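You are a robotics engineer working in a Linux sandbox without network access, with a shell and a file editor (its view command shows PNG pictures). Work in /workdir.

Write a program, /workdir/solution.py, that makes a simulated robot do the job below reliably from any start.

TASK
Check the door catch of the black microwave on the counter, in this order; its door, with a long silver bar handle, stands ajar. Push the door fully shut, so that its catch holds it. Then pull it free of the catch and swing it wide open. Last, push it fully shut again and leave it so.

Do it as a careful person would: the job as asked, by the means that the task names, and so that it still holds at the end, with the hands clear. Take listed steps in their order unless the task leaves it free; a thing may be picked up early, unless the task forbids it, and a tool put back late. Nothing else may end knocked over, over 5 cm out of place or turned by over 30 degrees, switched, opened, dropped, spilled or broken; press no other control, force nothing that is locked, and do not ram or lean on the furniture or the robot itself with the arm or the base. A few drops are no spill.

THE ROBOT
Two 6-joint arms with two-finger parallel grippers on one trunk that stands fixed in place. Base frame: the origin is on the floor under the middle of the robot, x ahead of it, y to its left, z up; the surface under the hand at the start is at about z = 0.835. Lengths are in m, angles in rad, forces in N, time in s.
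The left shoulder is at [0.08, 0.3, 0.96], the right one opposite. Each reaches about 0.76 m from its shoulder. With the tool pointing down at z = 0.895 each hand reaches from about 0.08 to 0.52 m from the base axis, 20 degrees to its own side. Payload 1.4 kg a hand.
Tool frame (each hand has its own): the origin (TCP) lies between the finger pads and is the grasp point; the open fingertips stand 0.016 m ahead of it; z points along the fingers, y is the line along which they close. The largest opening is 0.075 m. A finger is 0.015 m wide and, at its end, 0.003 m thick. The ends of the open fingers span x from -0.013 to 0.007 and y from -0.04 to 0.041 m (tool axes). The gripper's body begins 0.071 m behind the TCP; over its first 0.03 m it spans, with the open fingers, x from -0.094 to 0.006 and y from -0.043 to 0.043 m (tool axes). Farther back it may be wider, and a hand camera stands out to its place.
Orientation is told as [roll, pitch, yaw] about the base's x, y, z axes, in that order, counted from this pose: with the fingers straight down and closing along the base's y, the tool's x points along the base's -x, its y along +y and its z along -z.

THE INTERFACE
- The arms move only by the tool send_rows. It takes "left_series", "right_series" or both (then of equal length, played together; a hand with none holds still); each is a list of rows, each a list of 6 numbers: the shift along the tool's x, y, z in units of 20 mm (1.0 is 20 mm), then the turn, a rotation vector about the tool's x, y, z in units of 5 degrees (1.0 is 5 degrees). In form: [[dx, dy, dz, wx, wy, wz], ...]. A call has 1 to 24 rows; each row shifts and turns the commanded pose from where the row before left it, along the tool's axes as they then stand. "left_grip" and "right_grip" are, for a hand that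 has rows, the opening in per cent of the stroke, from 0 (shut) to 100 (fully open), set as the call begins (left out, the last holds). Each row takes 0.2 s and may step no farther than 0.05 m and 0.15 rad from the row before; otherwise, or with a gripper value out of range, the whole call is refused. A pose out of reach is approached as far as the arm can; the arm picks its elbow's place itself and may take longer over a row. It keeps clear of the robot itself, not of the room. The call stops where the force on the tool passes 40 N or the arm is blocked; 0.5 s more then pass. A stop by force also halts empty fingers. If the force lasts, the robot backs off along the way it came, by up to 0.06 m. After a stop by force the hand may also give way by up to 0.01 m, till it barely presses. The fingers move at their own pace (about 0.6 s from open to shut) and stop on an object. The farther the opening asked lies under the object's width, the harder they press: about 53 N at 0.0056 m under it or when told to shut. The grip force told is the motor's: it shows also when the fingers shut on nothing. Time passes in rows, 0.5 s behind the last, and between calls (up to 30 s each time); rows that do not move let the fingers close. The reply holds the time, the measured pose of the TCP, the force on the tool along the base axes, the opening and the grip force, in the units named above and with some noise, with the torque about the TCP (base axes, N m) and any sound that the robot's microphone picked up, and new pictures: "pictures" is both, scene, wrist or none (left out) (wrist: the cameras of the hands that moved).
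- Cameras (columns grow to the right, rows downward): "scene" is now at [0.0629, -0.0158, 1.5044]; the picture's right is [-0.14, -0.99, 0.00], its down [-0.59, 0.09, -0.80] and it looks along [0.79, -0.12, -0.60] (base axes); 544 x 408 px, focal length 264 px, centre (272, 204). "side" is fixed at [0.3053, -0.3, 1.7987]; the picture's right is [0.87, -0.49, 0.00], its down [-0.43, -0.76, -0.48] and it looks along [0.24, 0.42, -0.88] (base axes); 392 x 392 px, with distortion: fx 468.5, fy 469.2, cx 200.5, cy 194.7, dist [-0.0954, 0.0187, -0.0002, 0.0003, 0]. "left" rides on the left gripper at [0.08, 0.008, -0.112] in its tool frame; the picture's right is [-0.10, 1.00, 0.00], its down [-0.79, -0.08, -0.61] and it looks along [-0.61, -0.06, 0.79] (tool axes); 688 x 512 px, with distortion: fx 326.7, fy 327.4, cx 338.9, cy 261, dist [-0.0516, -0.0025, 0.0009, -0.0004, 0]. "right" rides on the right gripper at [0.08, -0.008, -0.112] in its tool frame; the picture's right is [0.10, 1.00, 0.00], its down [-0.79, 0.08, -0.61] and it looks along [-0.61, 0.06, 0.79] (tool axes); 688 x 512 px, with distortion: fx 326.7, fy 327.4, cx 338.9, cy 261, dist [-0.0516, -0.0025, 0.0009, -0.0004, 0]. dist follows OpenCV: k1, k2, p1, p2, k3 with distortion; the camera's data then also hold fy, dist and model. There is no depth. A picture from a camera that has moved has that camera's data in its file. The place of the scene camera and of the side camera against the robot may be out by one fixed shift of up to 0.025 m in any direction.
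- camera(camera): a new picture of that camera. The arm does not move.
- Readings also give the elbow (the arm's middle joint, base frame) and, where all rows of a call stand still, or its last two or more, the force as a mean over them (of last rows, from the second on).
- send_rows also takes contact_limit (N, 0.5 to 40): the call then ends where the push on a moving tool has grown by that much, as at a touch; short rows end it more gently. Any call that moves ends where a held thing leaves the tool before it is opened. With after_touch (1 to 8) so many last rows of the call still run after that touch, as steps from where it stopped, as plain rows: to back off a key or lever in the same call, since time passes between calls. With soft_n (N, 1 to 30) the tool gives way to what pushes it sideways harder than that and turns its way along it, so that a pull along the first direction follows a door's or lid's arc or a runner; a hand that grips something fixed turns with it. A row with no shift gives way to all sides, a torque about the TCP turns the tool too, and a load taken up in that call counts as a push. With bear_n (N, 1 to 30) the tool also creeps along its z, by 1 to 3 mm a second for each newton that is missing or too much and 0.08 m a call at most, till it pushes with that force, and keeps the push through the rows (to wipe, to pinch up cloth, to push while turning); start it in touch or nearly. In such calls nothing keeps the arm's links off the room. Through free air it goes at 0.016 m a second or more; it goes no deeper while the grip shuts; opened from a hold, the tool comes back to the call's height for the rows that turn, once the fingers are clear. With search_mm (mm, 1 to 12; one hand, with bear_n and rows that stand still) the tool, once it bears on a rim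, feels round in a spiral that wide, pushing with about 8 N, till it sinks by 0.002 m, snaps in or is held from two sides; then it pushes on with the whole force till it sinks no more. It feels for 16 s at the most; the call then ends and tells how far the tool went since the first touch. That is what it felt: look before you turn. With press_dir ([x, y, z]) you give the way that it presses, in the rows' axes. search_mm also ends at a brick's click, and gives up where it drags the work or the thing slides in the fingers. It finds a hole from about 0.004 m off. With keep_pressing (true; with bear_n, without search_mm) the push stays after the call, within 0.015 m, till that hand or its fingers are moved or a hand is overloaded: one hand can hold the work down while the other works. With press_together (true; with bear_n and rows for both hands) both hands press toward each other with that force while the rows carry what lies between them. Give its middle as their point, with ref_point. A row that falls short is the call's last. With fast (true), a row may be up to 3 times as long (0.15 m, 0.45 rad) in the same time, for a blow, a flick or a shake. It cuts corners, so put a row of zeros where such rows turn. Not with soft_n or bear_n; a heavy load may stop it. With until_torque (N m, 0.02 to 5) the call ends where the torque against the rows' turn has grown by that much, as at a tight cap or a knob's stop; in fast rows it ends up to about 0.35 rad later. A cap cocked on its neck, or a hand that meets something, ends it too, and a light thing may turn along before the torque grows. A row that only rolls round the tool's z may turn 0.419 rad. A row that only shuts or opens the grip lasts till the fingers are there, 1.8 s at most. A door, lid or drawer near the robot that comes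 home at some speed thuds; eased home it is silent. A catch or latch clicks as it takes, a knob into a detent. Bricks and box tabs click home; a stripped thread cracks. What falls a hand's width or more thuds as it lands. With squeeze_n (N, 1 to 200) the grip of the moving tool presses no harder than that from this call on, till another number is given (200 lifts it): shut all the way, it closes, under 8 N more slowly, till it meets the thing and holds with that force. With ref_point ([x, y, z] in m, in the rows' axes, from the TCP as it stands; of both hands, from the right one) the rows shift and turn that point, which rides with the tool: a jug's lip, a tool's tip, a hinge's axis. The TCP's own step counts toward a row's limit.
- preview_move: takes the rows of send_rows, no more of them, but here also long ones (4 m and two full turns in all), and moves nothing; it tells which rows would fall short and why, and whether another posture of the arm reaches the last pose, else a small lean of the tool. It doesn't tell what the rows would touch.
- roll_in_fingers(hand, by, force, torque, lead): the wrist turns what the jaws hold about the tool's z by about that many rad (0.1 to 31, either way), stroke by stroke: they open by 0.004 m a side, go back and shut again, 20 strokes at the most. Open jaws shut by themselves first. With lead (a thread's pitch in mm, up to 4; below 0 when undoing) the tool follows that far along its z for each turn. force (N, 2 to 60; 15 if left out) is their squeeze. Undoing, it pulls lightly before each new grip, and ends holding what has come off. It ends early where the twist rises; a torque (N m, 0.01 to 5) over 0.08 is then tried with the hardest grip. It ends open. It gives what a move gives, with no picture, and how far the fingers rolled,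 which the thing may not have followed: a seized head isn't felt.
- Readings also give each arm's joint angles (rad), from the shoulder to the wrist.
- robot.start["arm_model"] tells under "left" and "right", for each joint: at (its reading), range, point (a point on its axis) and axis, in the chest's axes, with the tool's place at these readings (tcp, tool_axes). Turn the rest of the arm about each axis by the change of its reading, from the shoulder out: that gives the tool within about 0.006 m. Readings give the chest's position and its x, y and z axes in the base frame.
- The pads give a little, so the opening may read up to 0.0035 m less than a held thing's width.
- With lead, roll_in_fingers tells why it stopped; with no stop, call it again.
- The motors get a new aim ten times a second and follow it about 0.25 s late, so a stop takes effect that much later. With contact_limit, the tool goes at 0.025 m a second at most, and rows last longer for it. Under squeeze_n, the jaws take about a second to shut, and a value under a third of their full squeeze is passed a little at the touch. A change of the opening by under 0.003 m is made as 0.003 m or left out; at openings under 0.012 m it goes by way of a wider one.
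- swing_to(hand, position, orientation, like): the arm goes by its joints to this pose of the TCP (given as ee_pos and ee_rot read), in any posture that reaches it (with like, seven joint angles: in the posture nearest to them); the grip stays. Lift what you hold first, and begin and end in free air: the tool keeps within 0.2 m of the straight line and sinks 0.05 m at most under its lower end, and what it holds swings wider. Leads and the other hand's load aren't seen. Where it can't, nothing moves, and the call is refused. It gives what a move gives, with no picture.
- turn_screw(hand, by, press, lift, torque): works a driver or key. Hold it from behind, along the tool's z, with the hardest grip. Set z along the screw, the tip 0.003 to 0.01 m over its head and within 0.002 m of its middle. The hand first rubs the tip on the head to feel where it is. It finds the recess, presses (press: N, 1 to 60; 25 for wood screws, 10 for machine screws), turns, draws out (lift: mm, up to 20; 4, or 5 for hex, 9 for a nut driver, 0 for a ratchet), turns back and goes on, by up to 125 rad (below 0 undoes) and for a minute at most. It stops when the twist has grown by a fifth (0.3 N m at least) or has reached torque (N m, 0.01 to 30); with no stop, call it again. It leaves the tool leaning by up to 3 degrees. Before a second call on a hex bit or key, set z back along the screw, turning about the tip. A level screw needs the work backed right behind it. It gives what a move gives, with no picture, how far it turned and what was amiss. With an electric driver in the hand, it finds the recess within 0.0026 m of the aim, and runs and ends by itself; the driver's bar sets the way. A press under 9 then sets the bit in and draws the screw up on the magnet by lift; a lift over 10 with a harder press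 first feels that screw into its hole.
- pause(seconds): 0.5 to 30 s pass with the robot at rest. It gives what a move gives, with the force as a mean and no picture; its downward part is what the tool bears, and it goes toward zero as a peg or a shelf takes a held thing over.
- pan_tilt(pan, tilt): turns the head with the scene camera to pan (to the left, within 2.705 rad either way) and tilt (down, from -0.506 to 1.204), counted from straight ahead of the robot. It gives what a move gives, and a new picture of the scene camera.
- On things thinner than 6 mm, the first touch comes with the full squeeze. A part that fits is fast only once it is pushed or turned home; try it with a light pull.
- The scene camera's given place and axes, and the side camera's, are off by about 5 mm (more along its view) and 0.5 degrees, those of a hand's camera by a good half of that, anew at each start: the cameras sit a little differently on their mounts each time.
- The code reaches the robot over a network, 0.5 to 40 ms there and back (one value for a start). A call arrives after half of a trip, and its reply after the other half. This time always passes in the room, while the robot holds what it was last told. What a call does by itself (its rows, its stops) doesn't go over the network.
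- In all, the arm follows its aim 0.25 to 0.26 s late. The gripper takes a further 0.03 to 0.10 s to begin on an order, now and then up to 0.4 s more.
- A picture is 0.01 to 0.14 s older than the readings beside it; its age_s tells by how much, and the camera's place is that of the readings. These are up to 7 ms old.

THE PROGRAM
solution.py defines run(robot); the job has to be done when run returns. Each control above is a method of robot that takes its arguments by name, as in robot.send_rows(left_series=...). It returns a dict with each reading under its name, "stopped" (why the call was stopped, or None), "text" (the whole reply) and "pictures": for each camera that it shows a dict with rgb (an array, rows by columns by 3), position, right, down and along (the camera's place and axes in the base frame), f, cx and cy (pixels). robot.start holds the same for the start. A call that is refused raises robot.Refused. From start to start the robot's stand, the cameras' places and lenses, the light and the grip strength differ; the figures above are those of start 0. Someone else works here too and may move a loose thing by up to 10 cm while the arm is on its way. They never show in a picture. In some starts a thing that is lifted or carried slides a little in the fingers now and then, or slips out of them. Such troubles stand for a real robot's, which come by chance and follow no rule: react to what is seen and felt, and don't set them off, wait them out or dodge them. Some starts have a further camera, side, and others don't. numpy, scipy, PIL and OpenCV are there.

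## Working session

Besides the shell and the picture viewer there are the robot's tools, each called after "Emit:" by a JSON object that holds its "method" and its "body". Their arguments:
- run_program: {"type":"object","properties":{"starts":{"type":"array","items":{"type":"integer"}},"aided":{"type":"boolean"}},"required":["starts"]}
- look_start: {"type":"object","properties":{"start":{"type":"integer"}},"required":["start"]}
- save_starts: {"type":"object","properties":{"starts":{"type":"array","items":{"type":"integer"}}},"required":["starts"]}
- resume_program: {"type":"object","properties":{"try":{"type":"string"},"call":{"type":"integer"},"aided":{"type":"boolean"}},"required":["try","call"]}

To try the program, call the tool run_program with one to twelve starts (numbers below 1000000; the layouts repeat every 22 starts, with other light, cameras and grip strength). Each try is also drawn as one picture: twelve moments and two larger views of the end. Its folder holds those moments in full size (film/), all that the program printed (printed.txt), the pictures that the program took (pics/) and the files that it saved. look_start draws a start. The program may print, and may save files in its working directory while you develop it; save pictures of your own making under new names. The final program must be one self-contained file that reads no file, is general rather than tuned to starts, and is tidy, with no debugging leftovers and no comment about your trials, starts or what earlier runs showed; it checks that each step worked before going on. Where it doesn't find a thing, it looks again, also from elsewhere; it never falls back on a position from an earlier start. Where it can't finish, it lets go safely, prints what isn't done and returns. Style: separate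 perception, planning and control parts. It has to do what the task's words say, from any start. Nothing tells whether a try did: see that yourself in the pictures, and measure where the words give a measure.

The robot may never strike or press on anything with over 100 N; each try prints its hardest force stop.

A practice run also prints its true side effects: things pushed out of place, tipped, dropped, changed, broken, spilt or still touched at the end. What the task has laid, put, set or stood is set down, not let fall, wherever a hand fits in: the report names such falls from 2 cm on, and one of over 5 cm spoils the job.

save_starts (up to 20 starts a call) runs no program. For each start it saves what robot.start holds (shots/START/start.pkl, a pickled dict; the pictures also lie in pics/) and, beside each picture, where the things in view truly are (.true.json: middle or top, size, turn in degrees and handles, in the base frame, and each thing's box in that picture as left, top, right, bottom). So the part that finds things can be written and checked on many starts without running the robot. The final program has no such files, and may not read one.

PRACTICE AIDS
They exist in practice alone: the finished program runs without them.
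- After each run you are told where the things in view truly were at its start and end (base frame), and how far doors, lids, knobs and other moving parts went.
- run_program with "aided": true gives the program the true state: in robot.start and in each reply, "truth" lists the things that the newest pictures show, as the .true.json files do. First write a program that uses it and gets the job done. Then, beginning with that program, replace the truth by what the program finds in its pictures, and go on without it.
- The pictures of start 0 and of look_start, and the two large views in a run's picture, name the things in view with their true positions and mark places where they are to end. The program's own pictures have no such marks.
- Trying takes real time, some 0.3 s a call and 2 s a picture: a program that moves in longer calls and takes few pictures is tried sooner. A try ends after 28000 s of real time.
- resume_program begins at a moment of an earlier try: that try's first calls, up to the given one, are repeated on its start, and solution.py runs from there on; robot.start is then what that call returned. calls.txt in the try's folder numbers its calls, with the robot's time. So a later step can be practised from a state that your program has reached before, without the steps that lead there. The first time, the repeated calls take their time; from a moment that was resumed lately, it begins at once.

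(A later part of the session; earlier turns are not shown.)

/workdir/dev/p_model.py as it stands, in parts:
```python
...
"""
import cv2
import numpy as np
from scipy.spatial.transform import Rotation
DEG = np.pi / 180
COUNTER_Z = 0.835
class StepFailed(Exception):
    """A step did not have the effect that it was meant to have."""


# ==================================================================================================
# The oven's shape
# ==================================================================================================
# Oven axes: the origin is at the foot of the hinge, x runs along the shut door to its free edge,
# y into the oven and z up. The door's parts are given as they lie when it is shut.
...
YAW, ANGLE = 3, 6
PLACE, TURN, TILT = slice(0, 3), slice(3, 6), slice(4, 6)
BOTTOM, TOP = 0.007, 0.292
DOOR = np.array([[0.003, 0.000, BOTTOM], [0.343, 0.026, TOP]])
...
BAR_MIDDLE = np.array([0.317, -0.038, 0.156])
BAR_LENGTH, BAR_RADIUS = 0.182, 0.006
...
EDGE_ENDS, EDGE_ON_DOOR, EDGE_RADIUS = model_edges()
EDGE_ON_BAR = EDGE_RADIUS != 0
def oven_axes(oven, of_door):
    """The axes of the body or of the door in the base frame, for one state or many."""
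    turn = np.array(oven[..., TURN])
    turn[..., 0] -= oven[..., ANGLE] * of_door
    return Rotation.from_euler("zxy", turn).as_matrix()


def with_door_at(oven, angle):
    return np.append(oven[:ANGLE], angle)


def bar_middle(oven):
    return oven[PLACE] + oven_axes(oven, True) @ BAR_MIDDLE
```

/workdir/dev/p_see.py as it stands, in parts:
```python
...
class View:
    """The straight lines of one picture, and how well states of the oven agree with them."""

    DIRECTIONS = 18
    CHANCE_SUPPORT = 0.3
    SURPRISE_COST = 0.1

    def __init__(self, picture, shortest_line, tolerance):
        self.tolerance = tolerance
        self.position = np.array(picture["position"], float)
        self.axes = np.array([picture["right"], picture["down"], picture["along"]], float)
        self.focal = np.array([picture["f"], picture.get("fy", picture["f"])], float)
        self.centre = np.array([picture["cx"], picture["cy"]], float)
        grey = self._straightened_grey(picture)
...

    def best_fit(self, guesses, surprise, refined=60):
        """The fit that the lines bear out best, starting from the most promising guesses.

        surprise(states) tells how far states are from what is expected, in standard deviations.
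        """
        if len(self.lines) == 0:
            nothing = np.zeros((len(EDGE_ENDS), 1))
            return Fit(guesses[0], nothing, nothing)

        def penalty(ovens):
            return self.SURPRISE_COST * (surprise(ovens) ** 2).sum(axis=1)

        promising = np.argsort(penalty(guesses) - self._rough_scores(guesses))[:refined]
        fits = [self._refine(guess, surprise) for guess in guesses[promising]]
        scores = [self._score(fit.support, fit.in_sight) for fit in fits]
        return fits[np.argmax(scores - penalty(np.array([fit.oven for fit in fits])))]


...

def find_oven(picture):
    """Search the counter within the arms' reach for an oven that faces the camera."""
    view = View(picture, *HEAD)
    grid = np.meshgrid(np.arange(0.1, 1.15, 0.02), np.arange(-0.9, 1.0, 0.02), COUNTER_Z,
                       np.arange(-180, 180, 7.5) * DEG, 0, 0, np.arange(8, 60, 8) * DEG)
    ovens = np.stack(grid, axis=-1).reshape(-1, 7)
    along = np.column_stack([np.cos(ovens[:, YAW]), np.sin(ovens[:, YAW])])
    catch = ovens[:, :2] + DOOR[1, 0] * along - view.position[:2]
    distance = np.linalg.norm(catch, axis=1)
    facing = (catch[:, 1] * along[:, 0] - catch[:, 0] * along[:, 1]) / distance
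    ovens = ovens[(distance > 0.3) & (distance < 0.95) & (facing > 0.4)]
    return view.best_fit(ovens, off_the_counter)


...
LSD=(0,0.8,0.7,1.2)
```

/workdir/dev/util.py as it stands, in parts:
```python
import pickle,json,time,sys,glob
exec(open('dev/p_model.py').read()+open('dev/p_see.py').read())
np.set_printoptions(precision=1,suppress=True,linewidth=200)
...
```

```bash
cd /workdir; python3 - <<'E'
s=open('dev/p_see.py').read()
s=s.replace("*LSD","cv2.LSD_REFINE_NONE, 0.8, 0.7, 1.2").replace("CHANCE_SUPPORT = 0.3","CHANCE_SUPPORT = 0.35").replace("SURPRISE_COST = 0.1","SURPRISE_COST = 0.06")
s=s[:s.index('def find_oven')]+'''def head_view(picture):
    return View(picture, shortest_line=9, tolerance=1.0)


def find_oven(picture):
    """Search the counter within reach for the oven with its door ajar; None if it isn't seen."""
    view = head_view(picture)
    grid = np.meshgrid(np.arange(0.1, 1.15, 0.02), np.arange(-0.9, 1.0, 0.02), COUNTER_Z,
                       np.arange(-180, 180, 7.5) * DEG, 0, 0, np.arange(8, 60, 8) * DEG)
    ovens = np.stack(grid, axis=-1).reshape(-1, 7)
    along = np.column_stack([np.cos(ovens[:, YAW]), np.sin(ovens[:, YAW])])
    to_catch = ovens[:, :2] + DOOR[1, 0] * along - view.position[:2]
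    distance = np.linalg.norm(to_catch, axis=1)
    facing = (to_catch[:, 1] * along[:, 0] - to_catch[:, 0] * along[:, 1]) / distance

    def surprise(states):
        return np.column_stack([(states[:, 2] - COUNTER_Z) / 0.015, states[:, TILT] / (0.5 * DEG)])

    fit = view.best_fit(ovens[(distance > 0.3) & (distance < 0.95) & (facing > 0.4)], surprise)
    found = min(fit.share(EDGE_ON_DOOR), fit.share(~EDGE_ON_DOOR)) > 0.42 and fit.share() > 0.5
    return fit.oven if found else None


def read_door_angle(picture, oven, expected):
    """The door's angle in a head picture of an oven whose place is known; None if it isn't seen."""
    spread = np.array([1e-4] * ANGLE + [8 * DEG])
    ovens = np.array([with_door_at(oven, angle) for angle in np.arange(0, 110) * DEG])
    fit = head_view(picture).best_fit(
        ovens, lambda states: (states - with_door_at(oven, expected)) / spread)
    return fit.oven[ANGLE] if fit.share(EDGE_ON_DOOR) > 0.3 else None


def sight_bar(picture, oven, tcp):
    """Shift an upright oven so that its bar lies where a wrist picture shows it; None if unseen.

    The hand is some degrees off its reading. The fit tells by how much, since the oven's turn is
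    known, and the way from the TCP to the bar is turned back by that much.
    """
    place_error, turn_error, angle_error = np.array([0.014, 0.014, 0.008]), 3 * DEG, 1 * DEG

    def tcp_in_oven_axes(states):
        return np.einsum("...i,...ij->...j", tcp - states[..., PLACE], oven_axes(states, False))

    def surprise(states):
        return np.column_stack([(tcp_in_oven_axes(states) - tcp_in_oven_axes(oven)) / place_error,
                                (states - oven)[:, TURN] / turn_error,
                                (states - oven)[:, ANGLE] / angle_error])

    noise = np.random.default_rng(0).normal(size=(2, 60000, 3))
    slips = Rotation.from_rotvec(noise[0] * turn_error)
    turns = (slips * Rotation.from_euler("zxy", oven[TURN])).as_euler("zxy")
    ovens = np.tile(oven, (len(slips), 1))
    ovens[:, PLACE] = tcp + slips.apply(oven[PLACE] - tcp + noise[1] * place_error)
    ovens[:, TURN] += wrapped(turns - oven[TURN])
    fit = View(picture, shortest_line=18, tolerance=1.8).best_fit(ovens, surprise)
    if min(fit.share(), fit.share(EDGE_ON_BAR)) < 0.45:
        return None
    slip = oven_axes(fit.oven, True) @ oven_axes(oven, True).T
    shift = tcp + slip.T @ (bar_middle(fit.oven) - tcp) - bar_middle(oven)
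    return np.concatenate([oven[:2] + shift[:2], oven[2:]])


'''
s=s.replace("refined=60):","refined=100):")
open('dev/p_see.py','w').write(s)
s=open('dev/p_model.py').read()
s=s.replace('''def bar_middle(''','''def upright(oven):
    """The oven stood level on the counter, which takes out part of a camera's mounting error."""
    return np.array([*oven[:2], COUNTER_Z, oven[YAW], 0, 0, oven[ANGLE]])


def bar_middle(''')
s=s.replace('''meant to have."""

''','''meant to have."""


def wrapped(angle):
    return (angle + np.pi) % (2 * np.pi) - np.pi

''')
open('dev/p_model.py','w').write(s)
E
cat > dev/p_plan.py <<'E'
# ==================================================================================================
# Planning
# ==================================================================================================
GRIP_POINT = BAR_MIDDLE + [0, 0, 0.014]  # above the middle, to keep the wrist camera off the counter
GRIP_DEPTH = 0.005  # how far behind the TCP the bar is held
STAND_OFF = 0.12
NEAR_CATCH, FREE_OF_CATCH, WIDE_ENOUGH, WIDE_OPEN = np.array([5, 12, 75, 96]) * DEG
LEAST_MARGIN, EASY_MARGIN = 0.08, 0.28


class Kinematics:
    """The joint model of one arm, in the base frame."""

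    def __init__(self, start, side):
        model, chest = start["arm_model"][side], np.array(start["chest axes"])
        ranges = np.array(model["range"])
        joints = ranges[:, 1] > ranges[:, 0]
        self.low, self.high = ranges[joints].T
        self.rest = np.array(model["at"])[joints]
        self.points = np.array(model["point"])[joints] @ chest + start["chest position"]
        self.axes = np.array(model["axis"])[joints] @ chest
        self.tcp = np.array(model["tcp"]) @ chest + start["chest position"]
        self.tool = Rotation.from_matrix((np.array(model["tool_axes"]) @ chest).T)

    def _forward(self, postures):
        """The TCP, the tool's turn, and each joint's point and axis, for many postures."""
        turn, shift = Rotation.identity(len(postures)), np.zeros((len(postures), 3))
        points, axes = [], []
        for point, axis, change in zip(self.points, self.axes, (postures - self.rest).T):
            points.append(turn.apply(point) + shift)
            axes.append(turn.apply(axis))
            turn = turn * Rotation.from_rotvec(np.outer(change, axis))
            shift = points[-1] - turn.apply(point)
        return turn.apply(self.tcp) + shift, turn * self.tool, np.stack(points, 1), np.stack(axes, 1)

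    def margins(self, poses):
        """How far (rad) each pose keeps the arm from its stops and from full stretch."""
        places = np.array([place for place, _ in poses])
        turns = Rotation.from_matrix([axes for _, axes in poses])
        postures, lever = np.tile(self.rest, (len(poses), 1)), 0.2
        for _ in range(60):
            tcp, tool, points, axes = self._forward(postures)
            errors = np.hstack([places - tcp, lever * (turns * tool.inv()).as_rotvec()])
            slopes = np.concatenate([np.cross(axes, tcp[:, None] - points), lever * axes], axis=2)
            normal = slopes @ slopes.transpose(0, 2, 1) + 1e-3 * np.eye(len(self.rest))
            steps = np.linalg.solve(normal, slopes @ errors[..., None])[..., 0]
            steps *= 0.2 / np.maximum(np.abs(steps).max(axis=1, keepdims=True), 0.2)
            postures = np.clip(postures + steps, self.low, self.high)
        upper, fore = points[:, 2] - points[:, 1], points[:, 3] - points[:, 2]
        bend = np.arctan2(np.linalg.norm(np.cross(upper, fore), axis=1), (upper * fore).sum(axis=1))
        to_stops = np.minimum(postures - self.low, self.high - postures).min(axis=1)
        return np.where(np.linalg.norm(errors, axis=1) < 1e-3, np.minimum(to_stops, bend - 0.5), -1)


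def grip_pose(oven, slant, stand_off=-GRIP_DEPTH):
    """The level tool pose at the bar; slant turns the hand from the door's front to its free edge."""
    heading = oven[YAW] - oven[ANGLE] + np.pi / 2 + slant
    cos, sin = np.cos(heading), np.sin(heading)
    axes = np.array([[0, -sin, cos], [0, cos, sin], [-1, 0, 0]])
    return oven[PLACE] + oven_axes(oven, True) @ GRIP_POINT - stand_off * axes[:, 2], axes


class Arc:
    """How one hand holds the bar at each angle of the door; the round bar turns in its fingers."""

    ANGLES = np.arange(-4, 97, 4) * DEG
    SLANTS = np.arange(0, 91, 3) * DEG

    def __init__(self, kinematics, oven):
        self.oven = oven
        poses = [grip_pose(with_door_at(oven, angle), slant, stand_off)
                 for angle in self.ANGLES for slant in self.SLANTS
                 for stand_off in (-GRIP_DEPTH, STAND_OFF)]
        margins = kinematics.margins(poses).reshape(len(self.ANGLES), -1, 2).min(axis=2)
        over_the_dials = self.SLANTS > 37 * DEG + np.maximum(self.ANGLES[:, None], 0)
        margins = np.where(over_the_dials, -1, np.minimum(margins, EASY_MARGIN))
        liked = 30 * DEG + np.clip(self.ANGLES[:, None], 0, 18 * DEG)
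        best = (margins - 0.3 * np.abs(self.SLANTS - liked)).argmax(axis=1)
        self.slants, self.margins = self.SLANTS[best], margins[np.arange(len(best)), best]

    def margin(self, first, last):
        """The arm's least margin while it holds the bar between two angles of the door."""
        return np.interp(np.linspace(first, last, 50), self.ANGLES, self.margins).min()

    def pose(self, angle, stand_off=-GRIP_DEPTH):
        slant = np.interp(angle, self.ANGLES, self.slants)
        return grip_pose(with_door_at(self.oven, angle), slant, stand_off)

    def path(self, first, last):
        count = int(abs(last - first) / (2 * DEG)) + 1
        return [self.pose(angle) for angle in np.linspace(first, last, count + 1)[1:]]

    def angle_at(self, tcp):
        """The angle at which the door stands when a hand at this place holds its bar."""
        x, y, _ = (tcp - self.oven[PLACE]) @ oven_axes(self.oven, False)
        return wrapped(np.arctan2(GRIP_POINT[1], GRIP_POINT[0]) - np.arctan2(y, x))


Relay = namedtuple("Relay", "catch_side swing_side handover wide")


def plan_relay(arcs):
    """Which hand works the catch, which swings the door how wide, and where they change over."""
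    for wide in np.arange(WIDE_OPEN, WIDE_ENOUGH + 4 * DEG, -2 * DEG):
        options = []
        for catch, swing, handover in product(arcs, arcs, np.arange(16, 61, 2) * DEG):
            margin = min(arcs[catch].margin(-4 * DEG, handover),
                         arcs[swing].margin(handover - 5 * DEG, wide))
            if margin > LEAST_MARGIN:
                ease = margin + 0.05 * (catch == swing) - 0.1 * abs(handover - 26 * DEG)
                options.append((ease, Relay(catch, swing, handover, wide)))
        if options:
            return max(options)[1]
    raise StepFailed("the door's swing is out of the arms' reach")


def route_round_door(oven, first, last):
    """Poses from one pose to another, on a straight line bent round the circle that the door sweeps."""
    hinge = oven[:2]
    keep_out = min(0.42, *(np.linalg.norm(place[:2] - hinge) for place, _ in (first, last)))
    route = poses_between(first, last, 0.025)
    for place, _ in route:
        away = place[:2] - hinge
        place[:2] = hinge + away * max(1, keep_out / np.linalg.norm(away))
    return route


def poses_between(first, last, step):
    """Evenly spaced poses after the first and up to the last, each within one row of the next."""
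    shift, turn = last[0] - first[0], Rotation.from_matrix(first[1].T @ last[1]).as_rotvec()
    count = int(max(np.linalg.norm(shift) / step, np.linalg.norm(turn) / 0.12)) + 1
    return [(first[0] + share * shift, first[1] @ Rotation.from_rotvec(share * turn).as_matrix())
            for share in np.arange(1, count + 1) / count]


E
cat > dev/p_ctl.py <<'E'
# ==================================================================================================
# Control
# ==================================================================================================
FINGERS_WIDE, FINGERS_ROUND_BAR, FINGERS_LOOSE, FINGERS_SHUT = 100, 56, 42, 0
LOOKS_AT_BAR = [(STAND_OFF, 0), (0.08, 0), (0.10, 0.015), (0.08, 0.01), (0.13, 0.025), (0.09, 0)]
SEATING_FORCE, MOST_FORCE = 13.0, 35.0
ATTEMPTS = 4


class Hand:
    """One arm: its rows, its last readings and the pose that it was last told to take."""

    POINTING_DOWN = np.diag([-1.0, 1.0, -1.0])

    def __init__(self, robot, side):
        self.robot, self.side, self.reply = robot, side, robot.start
        self.aim = self.pose
        place, axes = self.pose
        self.home = (np.array([*place[:2], COUNTER_Z + GRIP_POINT[2]]), axes)
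        self.heard_click = False

    @property
    def pose(self):
        turn = Rotation.from_euler("xyz", self.reply[f"{self.side}_ee_rot"]).as_matrix()
        return np.array(self.reply[f"{self.side}_ee_pos"]), turn @ self.POINTING_DOWN

    @property
    def force(self):
        return np.linalg.norm(self.reply[f"{self.side}_ft_force"][:2])

    @property
    def holds_bar(self):
        return BAR_RADIUS < self.reply[f"{self.side}_grip_width"] < 3 * BAR_RADIUS

    def follow(self, poses, step=0.03, still=2, grip=None, **options):
        """Go on from the last aim through these poses and rest; gives why it stopped, or None."""
        rows = []
        for pose in poses:
            for place, axes in poses_between(self.aim, pose, step):
                shift = (place - self.aim[0]) @ self.aim[1]
                turn = Rotation.from_matrix(self.aim[1].T @ axes).as_rotvec()
                rows.append(np.concatenate([shift / 0.02, turn / (5 * DEG)]).tolist())
                self.aim = (place, axes)
        rows += [[0.0] * 6] * still
        if grip is not None:
            options[f"{self.side}_grip"] = grip
        for first in range(0, len(rows), 24):
            options[f"{self.side}_series"] = rows[first:first + 24]
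            self.reply = self.robot.send_rows(**options)
            self.heard_click |= "click" in str(self.reply.get("heard"))
            if self.reply["stopped"]:
                self.aim = self.pose
                return self.reply["stopped"]
        return None

    def travel(self, poses, **options):
        """Move through free air, from the measured pose: the robot may have changed its own aim."""
        self.aim = self.pose
        stopped = self.follow(poses, **options)
        if np.linalg.norm(self.pose[0] - poses[-1][0]) > 0.02:
            raise StepFailed(f"the {self.side} hand fell short ({stopped or 'no stop was told'})")

    def set_fingers(self, opening):
        self.follow([], still=3, grip=opening)

    def picture(self):
        self.reply = self.robot.camera(camera=self.side)
        return self.reply["pictures"][self.side]


class Head:
    """The scene camera, and the oven as it appears from there."""

    SEARCH = [(0, 0.7), (-0.5, 0.7), (0.5, 0.7), (0, 0.45), (-1.0, 0.7), (1.0, 0.7)]
    GLANCES = [(0, 0), (0, 0), (-0.1, 0.05), (0.1, -0.05)]

    def __init__(self, robot):
        self.robot = robot
        pictures = chain([robot.start["pictures"]["scene"]], map(self._look, self.SEARCH))
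        for picture in pictures:
            self.oven = find_oven(picture)
            if self.oven is None:
                continue
            middle = (self.oven[PLACE] + bar_middle(self.oven)) / 2
            x, y, z = middle + [0, 0, TOP / 4] - picture["position"]
            self.gaze = np.array([np.arctan2(y, x), np.arctan2(-z, np.hypot(x, y))])
            centred = find_oven(self._look(self.gaze))
            if centred is not None and bars_apart(centred, self.oven) < 0.025:
                self.oven = centred
                return
        raise StepFailed("the microwave was not found")

    def _look(self, gaze):
        return self.robot.pan_tilt(pan=float(gaze[0]), tilt=float(gaze[1]))["pictures"]["scene"]

    def door_angle(self, expected):
        """The door's angle by sight, or None if no glance shows the door."""
        for glance in self.GLANCES:
            angle = read_door_angle(self._look(self.gaze + glance), self.oven, expected)
            if angle is not None:
                return angle
        return None


class Door:
    """Works the door by its bar, with one hand at a time."""

    def __init__(self, robot):
        self.head = Head(robot)
        self.hands = {side: Hand(robot, side) for side in ("left", "right")}
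        self.arcs = {side: Arc(Kinematics(robot.start, side), upright(self.head.oven))
                     for side in self.hands}
        self.relay = plan_relay(self.arcs)
        self.angle = self.head.oven[ANGLE]
        self.hand = self.arc = None
        self.at_bar = False

    def push_shut(self):
        """Push the door home, let go, and see that it stays flush with the oven's front."""
        if self.arcs[self.relay.catch_side].margin(0, self.angle) < LEAST_MARGIN:
            self._take_bar(self.relay.swing_side)
            self._carry(self.relay.handover - 4 * DEG)
        self._take_bar(self.relay.catch_side)
        hand = self.hand
        hand.heard_click = False
        self._carry(min(self.angle, NEAR_CATCH))
        self._press_home()
        self.withdraw()
        if not self.look():
            if not hand.heard_click:
                raise StepFailed("the catch was not heard and the door was not seen")
        elif self.angle > (2.0 if hand.heard_click else 1.4) * DEG:
            raise StepFailed("the catch does not hold the door")

    def pull_wide_open(self):
        """Pull the door out of its catch, swing it wide, and see that it stands there."""
        swing_margin = self.arcs[self.relay.swing_side].margin(self.angle, self.relay.wide)
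        if self.angle < FREE_OF_CATCH or swing_margin < LEAST_MARGIN:
            self._take_bar(self.relay.catch_side)
            self._carry(max(self.angle, FREE_OF_CATCH), step=0.004)
            self._carry(self.relay.handover)
        self._take_bar(self.relay.swing_side)
        self._carry(self.relay.wide)
        seen = self.head.door_angle(self.angle)
        if (self.angle if seen is None else seen) < WIDE_ENOUGH:
            raise StepFailed("the door is not wide open")

    def look(self):
        """Take the door's angle from sight; tells whether the door was seen."""
        angle = self.head.door_angle(self.angle)
        if angle is not None:
            self.angle = angle
        return angle is not None

    def withdraw(self):
        """Take the load off the bar, let go of it, back away and bring the hand home."""
        hand = self.hand
        if hand is None:
            return
        if self.at_bar:
            hand.follow([hand.pose], step=0.006)
            if hand.holds_bar:
                hand.set_fingers(FINGERS_LOOSE)
            place, axes = hand.pose
            hand.travel([(place - STAND_OFF * axes[:, 2], axes)], step=0.012, grip=FINGERS_LOOSE)
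            self.at_bar = False
        hand.travel(route_round_door(self.arc.oven, hand.pose, hand.home))
        self.hand = self.arc = None

    def _take_bar(self, side):
        """Get the bar into this hand, after the other one has left it."""
        hand, arc = self.hands[side], self.arcs[side]
        if self.hand is hand and hand.holds_bar:
            return
        if self.hand is not None:
            self.withdraw()
            self.look()
        self.hand, self.arc = hand, arc
        route = route_round_door(arc.oven, hand.home, arc.pose(self.angle, STAND_OFF))
        hand.travel([hand.home] + route, grip=FINGERS_WIDE)
        self._line_up()
        hand.travel([arc.pose(self.angle, 0.05)], step=0.012, grip=FINGERS_ROUND_BAR)
        self.at_bar = True
        hand.travel([arc.pose(self.angle, 0.03), arc.pose(self.angle)], step=0.005, contact_limit=20)
        hand.set_fingers(FINGERS_SHUT)
        if not hand.holds_bar:
            raise StepFailed(f"the {side} hand missed the bar")

    def _line_up(self):
        """Look at the bar from one place after another till two sightings agree."""
        hand, arc, sightings = self.hand, self.arc, []
        for stand_off, rise in LOOKS_AT_BAR:
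            place, axes = arc.pose(self.angle, stand_off)
            hand.follow([(place + [0, 0, rise], axes)], step=0.012)
            picture = hand.picture()
            oven = sight_bar(picture, with_door_at(arc.oven, self.angle), hand.pose[0])
            if oven is None:
                continue
            arc.oven = oven
            if any(bars_apart(oven, earlier) < 0.007 for earlier in sightings):
                return
            sightings.append(oven)
        raise StepFailed(f"the {hand.side} hand's camera did not show the bar clearly")

    def _carry(self, goal, step=0.012):
        """Move the held bar along the door's arc, and check that the door came along."""
        hand, arc = self.hand, self.arc
        stopped = hand.follow(arc.path(arc.angle_at(hand.aim), goal), step=step)
        self.angle = arc.angle_at(hand.pose)
        if not hand.holds_bar:
            raise StepFailed(f"the bar slipped out of the {hand.side} hand")
        if abs(self.angle - goal) > 8 * DEG:
            raise StepFailed(f"the door did not come along ({stopped or 'no stop was told'})")

    def _press_home(self):
        """Press a degree at a time till the catch has clicked and the door bears on its seat."""
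        hand, arc = self.hand, self.arc
        for angle in np.arange(arc.angle_at(hand.aim) - DEG, -12 * DEG, -DEG):
            stopped = hand.follow([arc.pose(angle)])
            enough = SEATING_FORCE if hand.heard_click else MOST_FORCE
            if stopped or hand.force > enough or not hand.holds_bar:
                break
        self.angle = max(arc.angle_at(hand.pose), 0.0)


def attempt(robot, door, step):
    """Do a step; after a failure, stand back, see where the door is and try again."""
    for left in reversed(range(ATTEMPTS)):
        try:
            return step(door)
        except (StepFailed, robot.Refused) as trouble:
            if not left:
                raise
            print(f"Trying again: {trouble}.")
            door.withdraw()
            door.look()


def run(robot):
    steps = [("push the door shut", Door.push_shut),
             ("pull it wide open", Door.pull_wide_open),
             ("push it shut again", Door.push_shut)]
    door = None
    try:
        door = Door(robot)
        while steps:
            attempt(robot, door, steps[0][1])
            print(f"Done: {steps.pop(0)[0]} (door at {door.angle / DEG:.1f} degrees).")
    except (StepFailed, robot.Refused) as trouble:
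        print(f"Not done: {'; '.join(name for name, _ in steps)}. Reason: {trouble}.")
        try:
            if door is not None:
                door.withdraw()
        except (StepFailed, robot.Refused) as further:
            print(f"The hand is not back home: {further}.")
E
python3 - <<'E'
s=open('dev/p_plan.py').read()
s=s.replace('''    def angle_at(self, tcp):
        """The angle at which the door stands when a hand at this place holds its bar."""
        x, y, _ = (tcp - self.oven[PLACE]) @ oven_axes(self.oven, False)
''','''    def angle_at(self, pose):
        """The angle at which the door stands when a hand in this pose holds its bar."""
        bar = pose[0] + GRIP_DEPTH * pose[1][:, 2]
        x, y, _ = (bar - self.oven[PLACE]) @ oven_axes(self.oven, False)
''')
open('dev/p_plan.py','w').write(s)
s=open('dev/p_model.py').read()
s=s.replace("import cv2\n","from collections import namedtuple\nfrom itertools import chain, product\n\nimport cv2\n")
s+='''def bars_apart(oven, other):
    return np.linalg.norm(bar_middle(oven) - bar_middle(other))


'''
open('dev/p_model.py','w').write(s)
E
cat > dev/p_dbg.py <<'E'


# ---- practice logging (not part of the final program)
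import pickle
np.set_printoptions(precision=1,suppress=True,linewidth=200)
_LOG=[];_T=open('trace.txt','w')
def _p(*a): print(*a,file=_T,flush=True)
def _truth(r):
    d=[t for t in r.get('truth') or [] if t['name']=='microwave door']; return d[0] if d else None
_follow=Hand.follow
def _f(self,poses,*a,**k):
    import sys
    fr=sys._getframe(1); name=fr.f_code.co_name
    if name in('travel','set_fingers'): name=fr.f_back.f_code.co_name+'/'+name
    out=_follow(self,poses,*a,**k); r=self.reply; d=_truth(r); p,R=self.pose
    _p(r['time'],name,self.side,'err',(p-self.aim[0])*1000,'F',r[self.side+'_ft_force'],'w',r[self.side+'_grip_width'],r.get('heard',''),out or '',*(('door',d['now'],'bar yz',((np.array(d['handles'][0])-p)@R*1000)[1:]) if d else ()))
    return out
Hand.follow=_f
_bf=View.best_fit
def _b(self,*a,**k):
    f=_bf(self,*a,**k); _p('   fit',f.oven*np.array([1000]*3+[1/DEG]*4),'share %.2f door %.2f body %.2f bar %.2f'%(f.share(),f.share(EDGE_ON_DOOR),f.share(~EDGE_ON_DOOR),f.share(EDGE_ON_BAR))); return f
View.best_fit=_b
def _wrap(name):
    g=globals()[name]
    def w(*a):
        o=g(*a); _LOG.append((name,a,o)); _p('   '+name,None if o is None else bar_middle(o)*1000 if np.ndim(o) else round(o/DEG,2)); return o
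    globals()[name]=w
for _n in('find_oven','read_door_angle','sight_bar'): _wrap(_n)
_run=run
def run(robot):
    try: _run(robot)
    finally: pickle.dump(_LOG,open('log.pkl','wb'))
E
cat > dev/build.sh <<'E'
cd /workdir; cat dev/p_model.py dev/p_see.py dev/p_plan.py dev/p_ctl.py "$@" > solution.py
E
sh dev/build.sh; cat > dev/t6.py <<'E'
import sys,pickle,time; sys.path.insert(0,'.')
exec(''.join(open(f'dev/p_{n}.py').read() for n in('model','see','plan','ctl')))
np.set_printoptions(precision=2,suppress=True,linewidth=220)
s=pickle.load(open('shots/0/start.pkl','rb'))
for piv in [(0.843,0.017),(0.843,-0.054),(0.808,-0.018),(.87,.04),(.78,0),(.87,-.08),(.82,.045)]:
    o=np.array([*piv,.835,-135*DEG,0,0,25*DEG]); t=time.time()
    arcs={h:Arc(Kinematics(s,h),o) for h in('left','right')}; r=plan_relay(arcs); print(piv,r[:2],r.handover/DEG,r.wide/DEG,time.time()-t)
    for h,a in arcs.items(): print('  ',h,' '.join('%d/%d'%(round(x/DEG),m*100) if m>0 else '-' for x,m in zip(a.slants,a.margins)))
E
python3 dev/t6.py; sh dev/build.sh dev/p_dbg.py
```

```text
(0.843, 0.017) ('right', 'left') 26.0 96.0 1.6225292682647705
   left 6/9 18/28 33/28 39/28 42/28 45/28 48/28 48/28 48/28 48/28 48/28 48/28 48/28 48/28 48/28 48/28 48/28 54/28 60/28 66/28 72/28 75/27 81/28 87/28 90/28 90/19
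   right 30/28 30/28 33/28 39/28 42/28 45/28 48/26 54/26 60/26 66/27 72/28 75/24 81/26 84/22 87/19 90/17 90/7 - - - - - - - - -
(0.843, -0.054) ('right', 'left') 26.0 96.0 1.6107783317565918
   left - - 9/3 18/26 39/28 45/28 48/28 48/28 48/28 48/28 48/28 48/28 48/28 48/28 48/28 48/28 48/28 48/28 51/28 57/28 63/28 69/28 75/28 78/28 84/28 87/27
   right 30/28 30/28 33/28 39/28 42/28 45/28 48/28 51/28 57/28 63/28 69/28 75/28 78/27 84/28 87/26 90/23 90/14 90/7 - - - - - - - -
(0.808, -0.018) ('right', 'left') 26.0 96.0 1.6090614795684814
   left 0/11 15/28 33/28 39/28 42/28 45/28 48/28 48/28 48/28 48/28 48/28 48/28 48/28 48/28 48/28 48/28 48/28 51/28 57/28 63/28 69/28 75/28 78/27 84/28 90/28 90/23
   right 30/28 30/28 33/28 39/28 42/28 45/28 51/28 57/28 63/28 69/28 72/24 75/19 81/21 84/18 87/15 90/13 90/5 - - - - - - - - -
(0.87, 0.04) ('right', 'left') 26.0 96.0 1.631298303604126
   left 6/3 15/27 33/28 39/28 42/28 45/28 48/28 48/28 48/28 48/28 48/28 48/28 48/28 48/28 48/28 48/28 48/27 54/26 60/27 66/27 72/28 78/28 81/26 87/28 90/26 90/17
   right 30/28 30/28 33/28 39/28 42/28 45/28 48/28 54/28 60/28 66/28 72/28 75/27 81/28 84/25 87/22 90/3 - - - - - - - - - -
(0.78, 0) ('left', 'left') 26.0 96.0 1.6381864547729492
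   left 18/28 30/28 33/28 39/28 42/28 45/28 48/28 48/28 48/28 48/28 48/28 48/24 39/28 45/26 48/28 48/28 48/28 54/28 60/28 66/28 72/28 78/28 84/28 87/28 90/25 90/16
   right 30/28 30/28 33/28 39/28 42/28 48/27 57/28 60/25 63/19 69/19 72/14 75/10 81/13 84/10 87/8 90/6 - - - - - - - - - -
(0.87, -0.08) ('right', 'left') 26.0 96.0 1.6477291584014893
   left - - - - 18/11 33/26 48/28 48/28 48/28 48/28 48/28 48/28 48/28 48/28 48/28 48/28 48/28 48/28 48/28 54/28 60/28 66/28 69/27 75/28 81/28 84/27
   right 30/28 30/28 33/28 39/28 42/28 45/28 48/28 48/28 51/28 57/28 63/28 69/28 75/28 81/28 84/28 90/28 90/22 90/14 90/0 - - - - - - -
(0.82, 0.045) ('left', 'left') 26.0 96.0 1.6413934230804443
   left 24/28 30/28 33/28 39/28 42/28 45/28 48/28 48/28 48/28 48/28 48/28 48/28 48/28 48/28 48/28 48/28 51/28 57/27 63/27 69/27 75/28 81/28 84/26 90/28 90/20 90/12
   right 30/28 30/28 33/28 39/28 42/28 48/28 54/28 60/28 63/24 69/25 72/20 75/16 81/18 84/15 87/13 90/11 - - - - - - - - - -
```

```bash
cd /workdir && ls dev && cat dev/build.sh && cat dev/p_model.py dev/p_see.py
```

```text
ba.py
build.sh
data.pkl
fits.pkl
head.py
kin.py
meas.py
mkdata.py
p_ctl.py
p_dbg.py
p_model.py
p_plan.py
p_see.py
reach.py
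rect.py
show.py
t1.py
t2.py
t3.py
t4.py
t5.py
t6.py
util.py
cd /workdir; cat dev/p_model.py dev/p_see.py dev/p_plan.py dev/p_ctl.py "$@" > solution.py
"""Check a microwave's door catch: push the door shut, pull it wide open, push it shut again.

Perception fits an edge model of the oven to the head and wrist pictures. Planning chooses a hand
for the catch and a hand for the wide swing, and how each holds the bar along the door's arc.
Control carries the bar along that arc and checks every step by grip, sound and sight.
"""
from collections import namedtuple
from itertools import chain, product

import cv2
import numpy as np
from scipy.spatial.transform import Rotation

DEG = np.pi / 180
COUNTER_Z = 0.835


class StepFailed(Exception):
    """A step did not have the effect that it was meant to have."""


def wrapped(angle):
    return (angle + np.pi) % (2 * np.pi) - np.pi


# ==================================================================================================
# The oven's shape
# ==================================================================================================
# Oven axes: the origin is at the foot of the hinge, x runs along the shut door to its free edge,
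# y into the oven and z up. The door's parts are given as they lie when it is shut.
# An oven's state is the vector [x, y, z, yaw, tilt about x, tilt about y, door angle].
YAW, ANGLE = 3, 6
PLACE, TURN, TILT = slice(0, 3), slice(3, 6), slice(4, 6)

BOTTOM, TOP = 0.007, 0.292
DOOR = np.array([[0.003, 0.000, BOTTOM], [0.343, 0.026, TOP]])
PANEL = np.array([[0.346, 0.001, BOTTOM], [0.455, 0.028, TOP]])
BODY = np.array([[0.000, 0.028, BOTTOM], [0.455, 0.350, TOP]])
WINDOW = np.array([[0.044, 0.000, 0.058], [0.291, 0.026, 0.252]])
MOUTH = np.array([[0.016, 0.028, 0.031], [0.337, 0.028, 0.281]])
BAR_MIDDLE = np.array([0.317, -0.038, 0.156])
BAR_LENGTH, BAR_RADIUS = 0.182, 0.006


def outline(box, side=0):
    """The four edges of a box's front (side 0) or back (side 1): bottom, right, top, left."""
    (x0, _, z0), (x1, _, z1) = box
    y = box[side][1]
    corners = [(x0, y, z0), (x1, y, z0), (x1, y, z1), (x0, y, z1)]
    return list(zip(corners, corners[1:] + corners[:1]))


def model_edges():
    """The oven's straight edges: their ends, whether they turn with the door, and their radius."""
    half = np.array([0, 0, BAR_LENGTH / 2])
    bar = [(BAR_MIDDLE - half, BAR_MIDDLE), (BAR_MIDDLE, BAR_MIDDLE + half)]
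    door = outline(DOOR) + outline(DOOR, 1) + outline(WINDOW) + outline(WINDOW, 1)
    roof = [((x, BODY[0, 1], TOP), (x, BODY[1, 1] / 2, TOP)) for x in BODY[:, 0]]
    fixed = outline(PANEL) + outline(MOUTH) + roof
    ends = np.array(bar + bar + door + fixed)
    radius = np.zeros(len(ends))
    radius[:4] = BAR_RADIUS * np.array([1, 1, -1, -1])
    return ends, np.arange(len(ends)) < len(ends) - len(fixed), radius


EDGE_ENDS, EDGE_ON_DOOR, EDGE_RADIUS = model_edges()
EDGE_ON_BAR = EDGE_RADIUS != 0


def oven_axes(oven, of_door):
    """The axes of the body or of the door in the base frame, for one state or many."""
    turn = np.array(oven[..., TURN])
    turn[..., 0] -= oven[..., ANGLE] * of_door
    return Rotation.from_euler("zxy", turn).as_matrix()


def with_door_at(oven, angle):
    return np.append(oven[:ANGLE], angle)


def upright(oven):
    """The oven stood level on the counter, which takes out part of a camera's mounting error."""
    return np.array([*oven[:2], COUNTER_Z, oven[YAW], 0, 0, oven[ANGLE]])


def bar_middle(oven):
    return oven[PLACE] + oven_axes(oven, True) @ BAR_MIDDLE


def bars_apart(oven, other):
    return np.linalg.norm(bar_middle(oven) - bar_middle(other))


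# ==================================================================================================
# Perception
# ==================================================================================================
class View:
    """The straight lines of one picture, and how well states of the oven agree with them."""

    DIRECTIONS = 18
    CHANCE_SUPPORT = 0.35
    SURPRISE_COST = 0.06

    def __init__(self, picture, shortest_line, tolerance):
        self.tolerance = tolerance
        self.position = np.array(picture["position"], float)
        self.axes = np.array([picture["right"], picture["down"], picture["along"]], float)
        self.focal = np.array([picture["f"], picture.get("fy", picture["f"])], float)
        self.centre = np.array([picture["cx"], picture["cy"]], float)
        grey = self._straightened_grey(picture)
        self.size = np.array(grey.shape[::-1])
        found = cv2.createLineSegmentDetector(cv2.LSD_REFINE_NONE, 0.8, 0.7, 1.2).detect(grey)[0]
        lines = np.zeros((0, 2, 2)) if found is None else found.reshape(-1, 2, 2).astype(float)
        lengths = np.linalg.norm(lines[:, 1] - lines[:, 0], axis=1)
        self.lines, self.lengths = lines[lengths > shortest_line], lengths[lengths > shortest_line]
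        self.middles = self.lines.mean(axis=1)
        self.tangents = (self.lines[:, 1] - self.lines[:, 0]) / self.lengths[:, None]
        self.normals = self.tangents[:, ::-1] * [-1, 1]

    def _straightened_grey(self, picture):
        """The picture without lens distortion, with its dark tones lifted."""
        grey = np.asarray(picture["rgb"], np.float32).mean(axis=2)
        if picture.get("dist") is not None:
            lens = np.diag([*self.focal, 1.0])
            lens[:2, 2] = self.centre
            grey = cv2.undistort(grey, lens, np.array(picture["dist"], float))
        white = max(np.percentile(grey, 99.5), 1.0)
        return (255 * np.clip(grey / white, 0, 1) ** 0.55).astype(np.uint8)

    def _project(self, ovens, samples):
        """Points along the edges, in camera axes and in pixels, and each edge's normal there."""
        ends = np.empty((len(ovens),) + EDGE_ENDS.shape)
        for of_door in (False, True):
            part = EDGE_ON_DOOR == of_door
            axes = self.axes @ oven_axes(ovens, of_door)
            ends[:, part] = np.einsum("kij,enj->keni", axes, EDGE_ENDS[part], optimize=True)
        ends += ((ovens[:, PLACE] - self.position) @ self.axes.T)[:, None, None]
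        across = np.cross(ends[:, :, 0], ends[:, :, 1])
        across /= np.linalg.norm(across, axis=-1, keepdims=True)
        ends += (across * EDGE_RADIUS[:, None])[:, :, None]
        share = ((np.arange(samples) + 0.5) / samples)[:, None]
        points = ends[:, :, :1] * (1 - share) + ends[:, :, 1:] * share
        pixels = points[..., :2] / np.maximum(points[..., 2:], 1e-3) * self.focal + self.centre
        normals = across[..., :2] / np.linalg.norm(across[..., :2], axis=-1, keepdims=True)
        return points, pixels, normals

    def _in_frame(self, pixels):
        return ((pixels >= 0) & (pixels <= self.size - 1)).all(axis=-1)

    def _hidden(self, oven, points):
        """Which points (in camera axes) lie behind a part of the oven."""
        hidden = np.zeros(points.shape[:-1], bool)
        for box, of_door in ((DOOR, True), (PANEL, False), (BODY, False)):
            axes = oven_axes(oven, of_door)
            eye = (self.position - oven[PLACE]) @ axes
            rays = points @ self.axes @ axes + 1e-12
            low, high = (box[0] + 0.001 - eye) / rays, (box[1] - 0.001 - eye) / rays
            entry, leave = np.minimum(low, high).max(axis=-1), np.maximum(low, high).min(axis=-1)
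            hidden |= (entry < leave) & (entry < 1)
        return hidden

    def _distance_maps(self):
        """For each direction, every pixel's distance to the nearest line that runs that way."""
        maps = []
        for angle in np.arange(self.DIRECTIONS) * np.pi / self.DIRECTIONS:
            alike = np.abs(self.normals @ [np.cos(angle), np.sin(angle)]) > np.cos(10 * DEG)
            canvas = np.full(self.size[::-1], 255, np.uint8)
            cv2.polylines(canvas, list(np.rint(self.lines[alike]).astype(np.int32)), False, 0)
            maps.append(np.minimum(cv2.distanceTransform(canvas, cv2.DIST_L2, 3), 1000))
        return np.array(maps)

    def _score(self, support, in_sight):
        """The number of edges that are supported beyond what chance would give."""
        return ((support - self.CHANCE_SUPPORT) * in_sight).mean(axis=-1).sum(axis=-1)

    def _rough_scores(self, ovens):
        maps, scores = self._distance_maps(), []
        for batch in np.array_split(ovens, len(ovens) // 2000 + 1):
            _, pixels, normals = self._project(batch, 4)
            direction = np.arctan2(normals[..., 1], normals[..., 0]) * self.DIRECTIONS / np.pi
            direction = np.rint(direction).astype(int) % self.DIRECTIONS
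            cell = np.rint(np.clip(pixels, 0, self.size - 1)).astype(int)
            distance = maps[direction[..., None], cell[..., 1], cell[..., 0]]
            support = np.exp(-0.5 * (distance / (4 * self.tolerance)) ** 2)
            scores.append(self._score(support, self._in_frame(pixels)))
        return np.concatenate(scores)

    def _match(self, oven, points, pixels, normals, tolerance):
        """For each edge point: its nearest line, that line's support, and whether it is in sight."""
        edge, line = np.nonzero(np.abs(normals @ self.normals.T) > np.cos(8 * DEG))
        offset = pixels[edge] - self.middles[line, None]
        across = np.einsum("psi,pi->ps", offset, self.normals[line])
        along = np.einsum("psi,pi->ps", offset, self.tangents[line])
        beyond = np.maximum(np.abs(along) - self.lengths[line, None] / 2, 0)
        distance = np.full(pixels.shape[:2] + (len(self.lines),), 1000.0)
        distance[edge, :, line] = np.hypot(across, beyond)
        in_sight = self._in_frame(pixels) & ~self._hidden(oven, points)
        support = np.exp(-0.5 * (distance.min(axis=-1) / tolerance) ** 2) * in_sight
        return distance.argmin(axis=-1), support, in_sight

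    def _refine(self, oven, surprise):
        """Draw the model's edges onto the nearest lines, ever more narrowly."""
        probe, damping = 1e-5, 100.0
        identity = np.eye(len(oven))
        for tolerance in self.tolerance * np.array([4, 3, 2.5, 2, 1.5, 1.2, 1, 1, 1]):
            probes = np.vstack([oven, oven + probe * identity])
            points, pixels, normals = self._project(probes, 12)
            line, support, in_sight = self._match(oven, points[0], pixels[0], normals[0], tolerance)
            errors = ((pixels - self.middles[line]) * self.normals[line]).sum(axis=-1)
            errors = (errors * np.sqrt(support) / (2 * tolerance)).reshape(len(probes), -1)
            errors = np.hstack([errors, surprise(probes)])
            slopes = (errors[1:] - errors[0]) / probe
            oven = oven - np.linalg.solve(slopes @ slopes.T + damping * identity, slopes @ errors[0])
        return Fit(oven, support, in_sight)

    def best_fit(self, guesses, surprise, refined=100):
        """The fit that the lines bear out best, starting from the most promising guesses.

        surprise(states) tells how far states are from what is expected, in standard deviations.
        """
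        if len(self.lines) == 0:
            nothing = np.zeros((len(EDGE_ENDS), 1))
            return Fit(guesses[0], nothing, nothing)

        def penalty(ovens):
            return self.SURPRISE_COST * (surprise(ovens) ** 2).sum(axis=1)

        promising = np.argsort(penalty(guesses) - self._rough_scores(guesses))[:refined]
        fits = [self._refine(guess, surprise) for guess in guesses[promising]]
        scores = [self._score(fit.support, fit.in_sight) for fit in fits]
        return fits[np.argmax(scores - penalty(np.array([fit.oven for fit in fits])))]


class Fit:
    """A state of the oven, with the support that each edge point has in the picture."""

    def __init__(self, oven, support, in_sight):
        self.oven, self.support, self.in_sight = oven, support, in_sight

    def share(self, edges=slice(None)):
        """How much of these edges was found; at least a third of them has to be in sight."""
        in_sight = self.in_sight[edges]
        return self.support[edges].sum() / max(in_sight.sum(), in_sight.size / 3)


def head_view(picture):
    return View(picture, shortest_line=9, tolerance=1.0)


def find_oven(picture):
    """Search the counter within reach for the oven with its door ajar; None if it isn't seen."""
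    view = head_view(picture)
    grid = np.meshgrid(np.arange(0.1, 1.15, 0.02), np.arange(-0.9, 1.0, 0.02), COUNTER_Z,
                       np.arange(-180, 180, 7.5) * DEG, 0, 0, np.arange(8, 60, 8) * DEG)
    ovens = np.stack(grid, axis=-1).reshape(-1, 7)
    along = np.column_stack([np.cos(ovens[:, YAW]), np.sin(ovens[:, YAW])])
    to_catch = ovens[:, :2] + DOOR[1, 0] * along - view.position[:2]
    distance = np.linalg.norm(to_catch, axis=1)
    facing = (to_catch[:, 1] * along[:, 0] - to_catch[:, 0] * along[:, 1]) / distance

    def surprise(states):
        return np.column_stack([(states[:, 2] - COUNTER_Z) / 0.015, states[:, TILT] / (0.5 * DEG)])

    fit = view.best_fit(ovens[(distance > 0.3) & (distance < 0.95) & (facing > 0.4)], surprise)
    found = min(fit.share(EDGE_ON_DOOR), fit.share(~EDGE_ON_DOOR)) > 0.42 and fit.share() > 0.5
    return fit.oven if found else None


def read_door_angle(picture, oven, expected):
    """The door's angle in a head picture of an oven whose place is known; None if it isn't seen."""
    spread = np.array([1e-4] * ANGLE + [8 * DEG])
    ovens = np.array([with_door_at(oven, angle) for angle in np.arange(0, 110) * DEG])
    fit = head_view(picture).best_fit(
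        ovens, lambda states: (states - with_door_at(oven, expected)) / spread)
    return fit.oven[ANGLE] if fit.share(EDGE_ON_DOOR) > 0.3 else None


def sight_bar(picture, oven, tcp):
    """Shift an upright oven so that its bar lies where a wrist picture shows it; None if unseen.

    The hand is some degrees off its reading. The fit tells by how much, since the oven's turn is
    known, and the way from the TCP to the bar is turned back by that much.
    """
    place_error, turn_error, angle_error = np.array([0.014, 0.014, 0.008]), 3 * DEG, 1 * DEG

    def tcp_in_oven_axes(states):
        return np.einsum("...i,...ij->...j", tcp - states[..., PLACE], oven_axes(states, False))

    def surprise(states):
        return np.column_stack([(tcp_in_oven_axes(states) - tcp_in_oven_axes(oven)) / place_error,
                                (states - oven)[:, TURN] / turn_error,
                                (states - oven)[:, ANGLE] / angle_error])

    noise = np.random.default_rng(0).normal(size=(2, 60000, 3))
    slips = Rotation.from_rotvec(noise[0] * turn_error)
    turns = (slips * Rotation.from_euler("zxy", oven[TURN])).as_euler("zxy")
    ovens = np.tile(oven, (len(slips), 1))
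    ovens[:, PLACE] = tcp + slips.apply(oven[PLACE] - tcp + noise[1] * place_error)
    ovens[:, TURN] += wrapped(turns - oven[TURN])
    fit = View(picture, shortest_line=18, tolerance=1.8).best_fit(ovens, surprise)
    if min(fit.share(), fit.share(EDGE_ON_BAR)) < 0.45:
        return None
    slip = oven_axes(fit.oven, True) @ oven_axes(oven, True).T
    shift = tcp + slip.T @ (bar_middle(fit.oven) - tcp) - bar_middle(oven)
    return np.concatenate([oven[:2] + shift[:2], oven[2:]])
```

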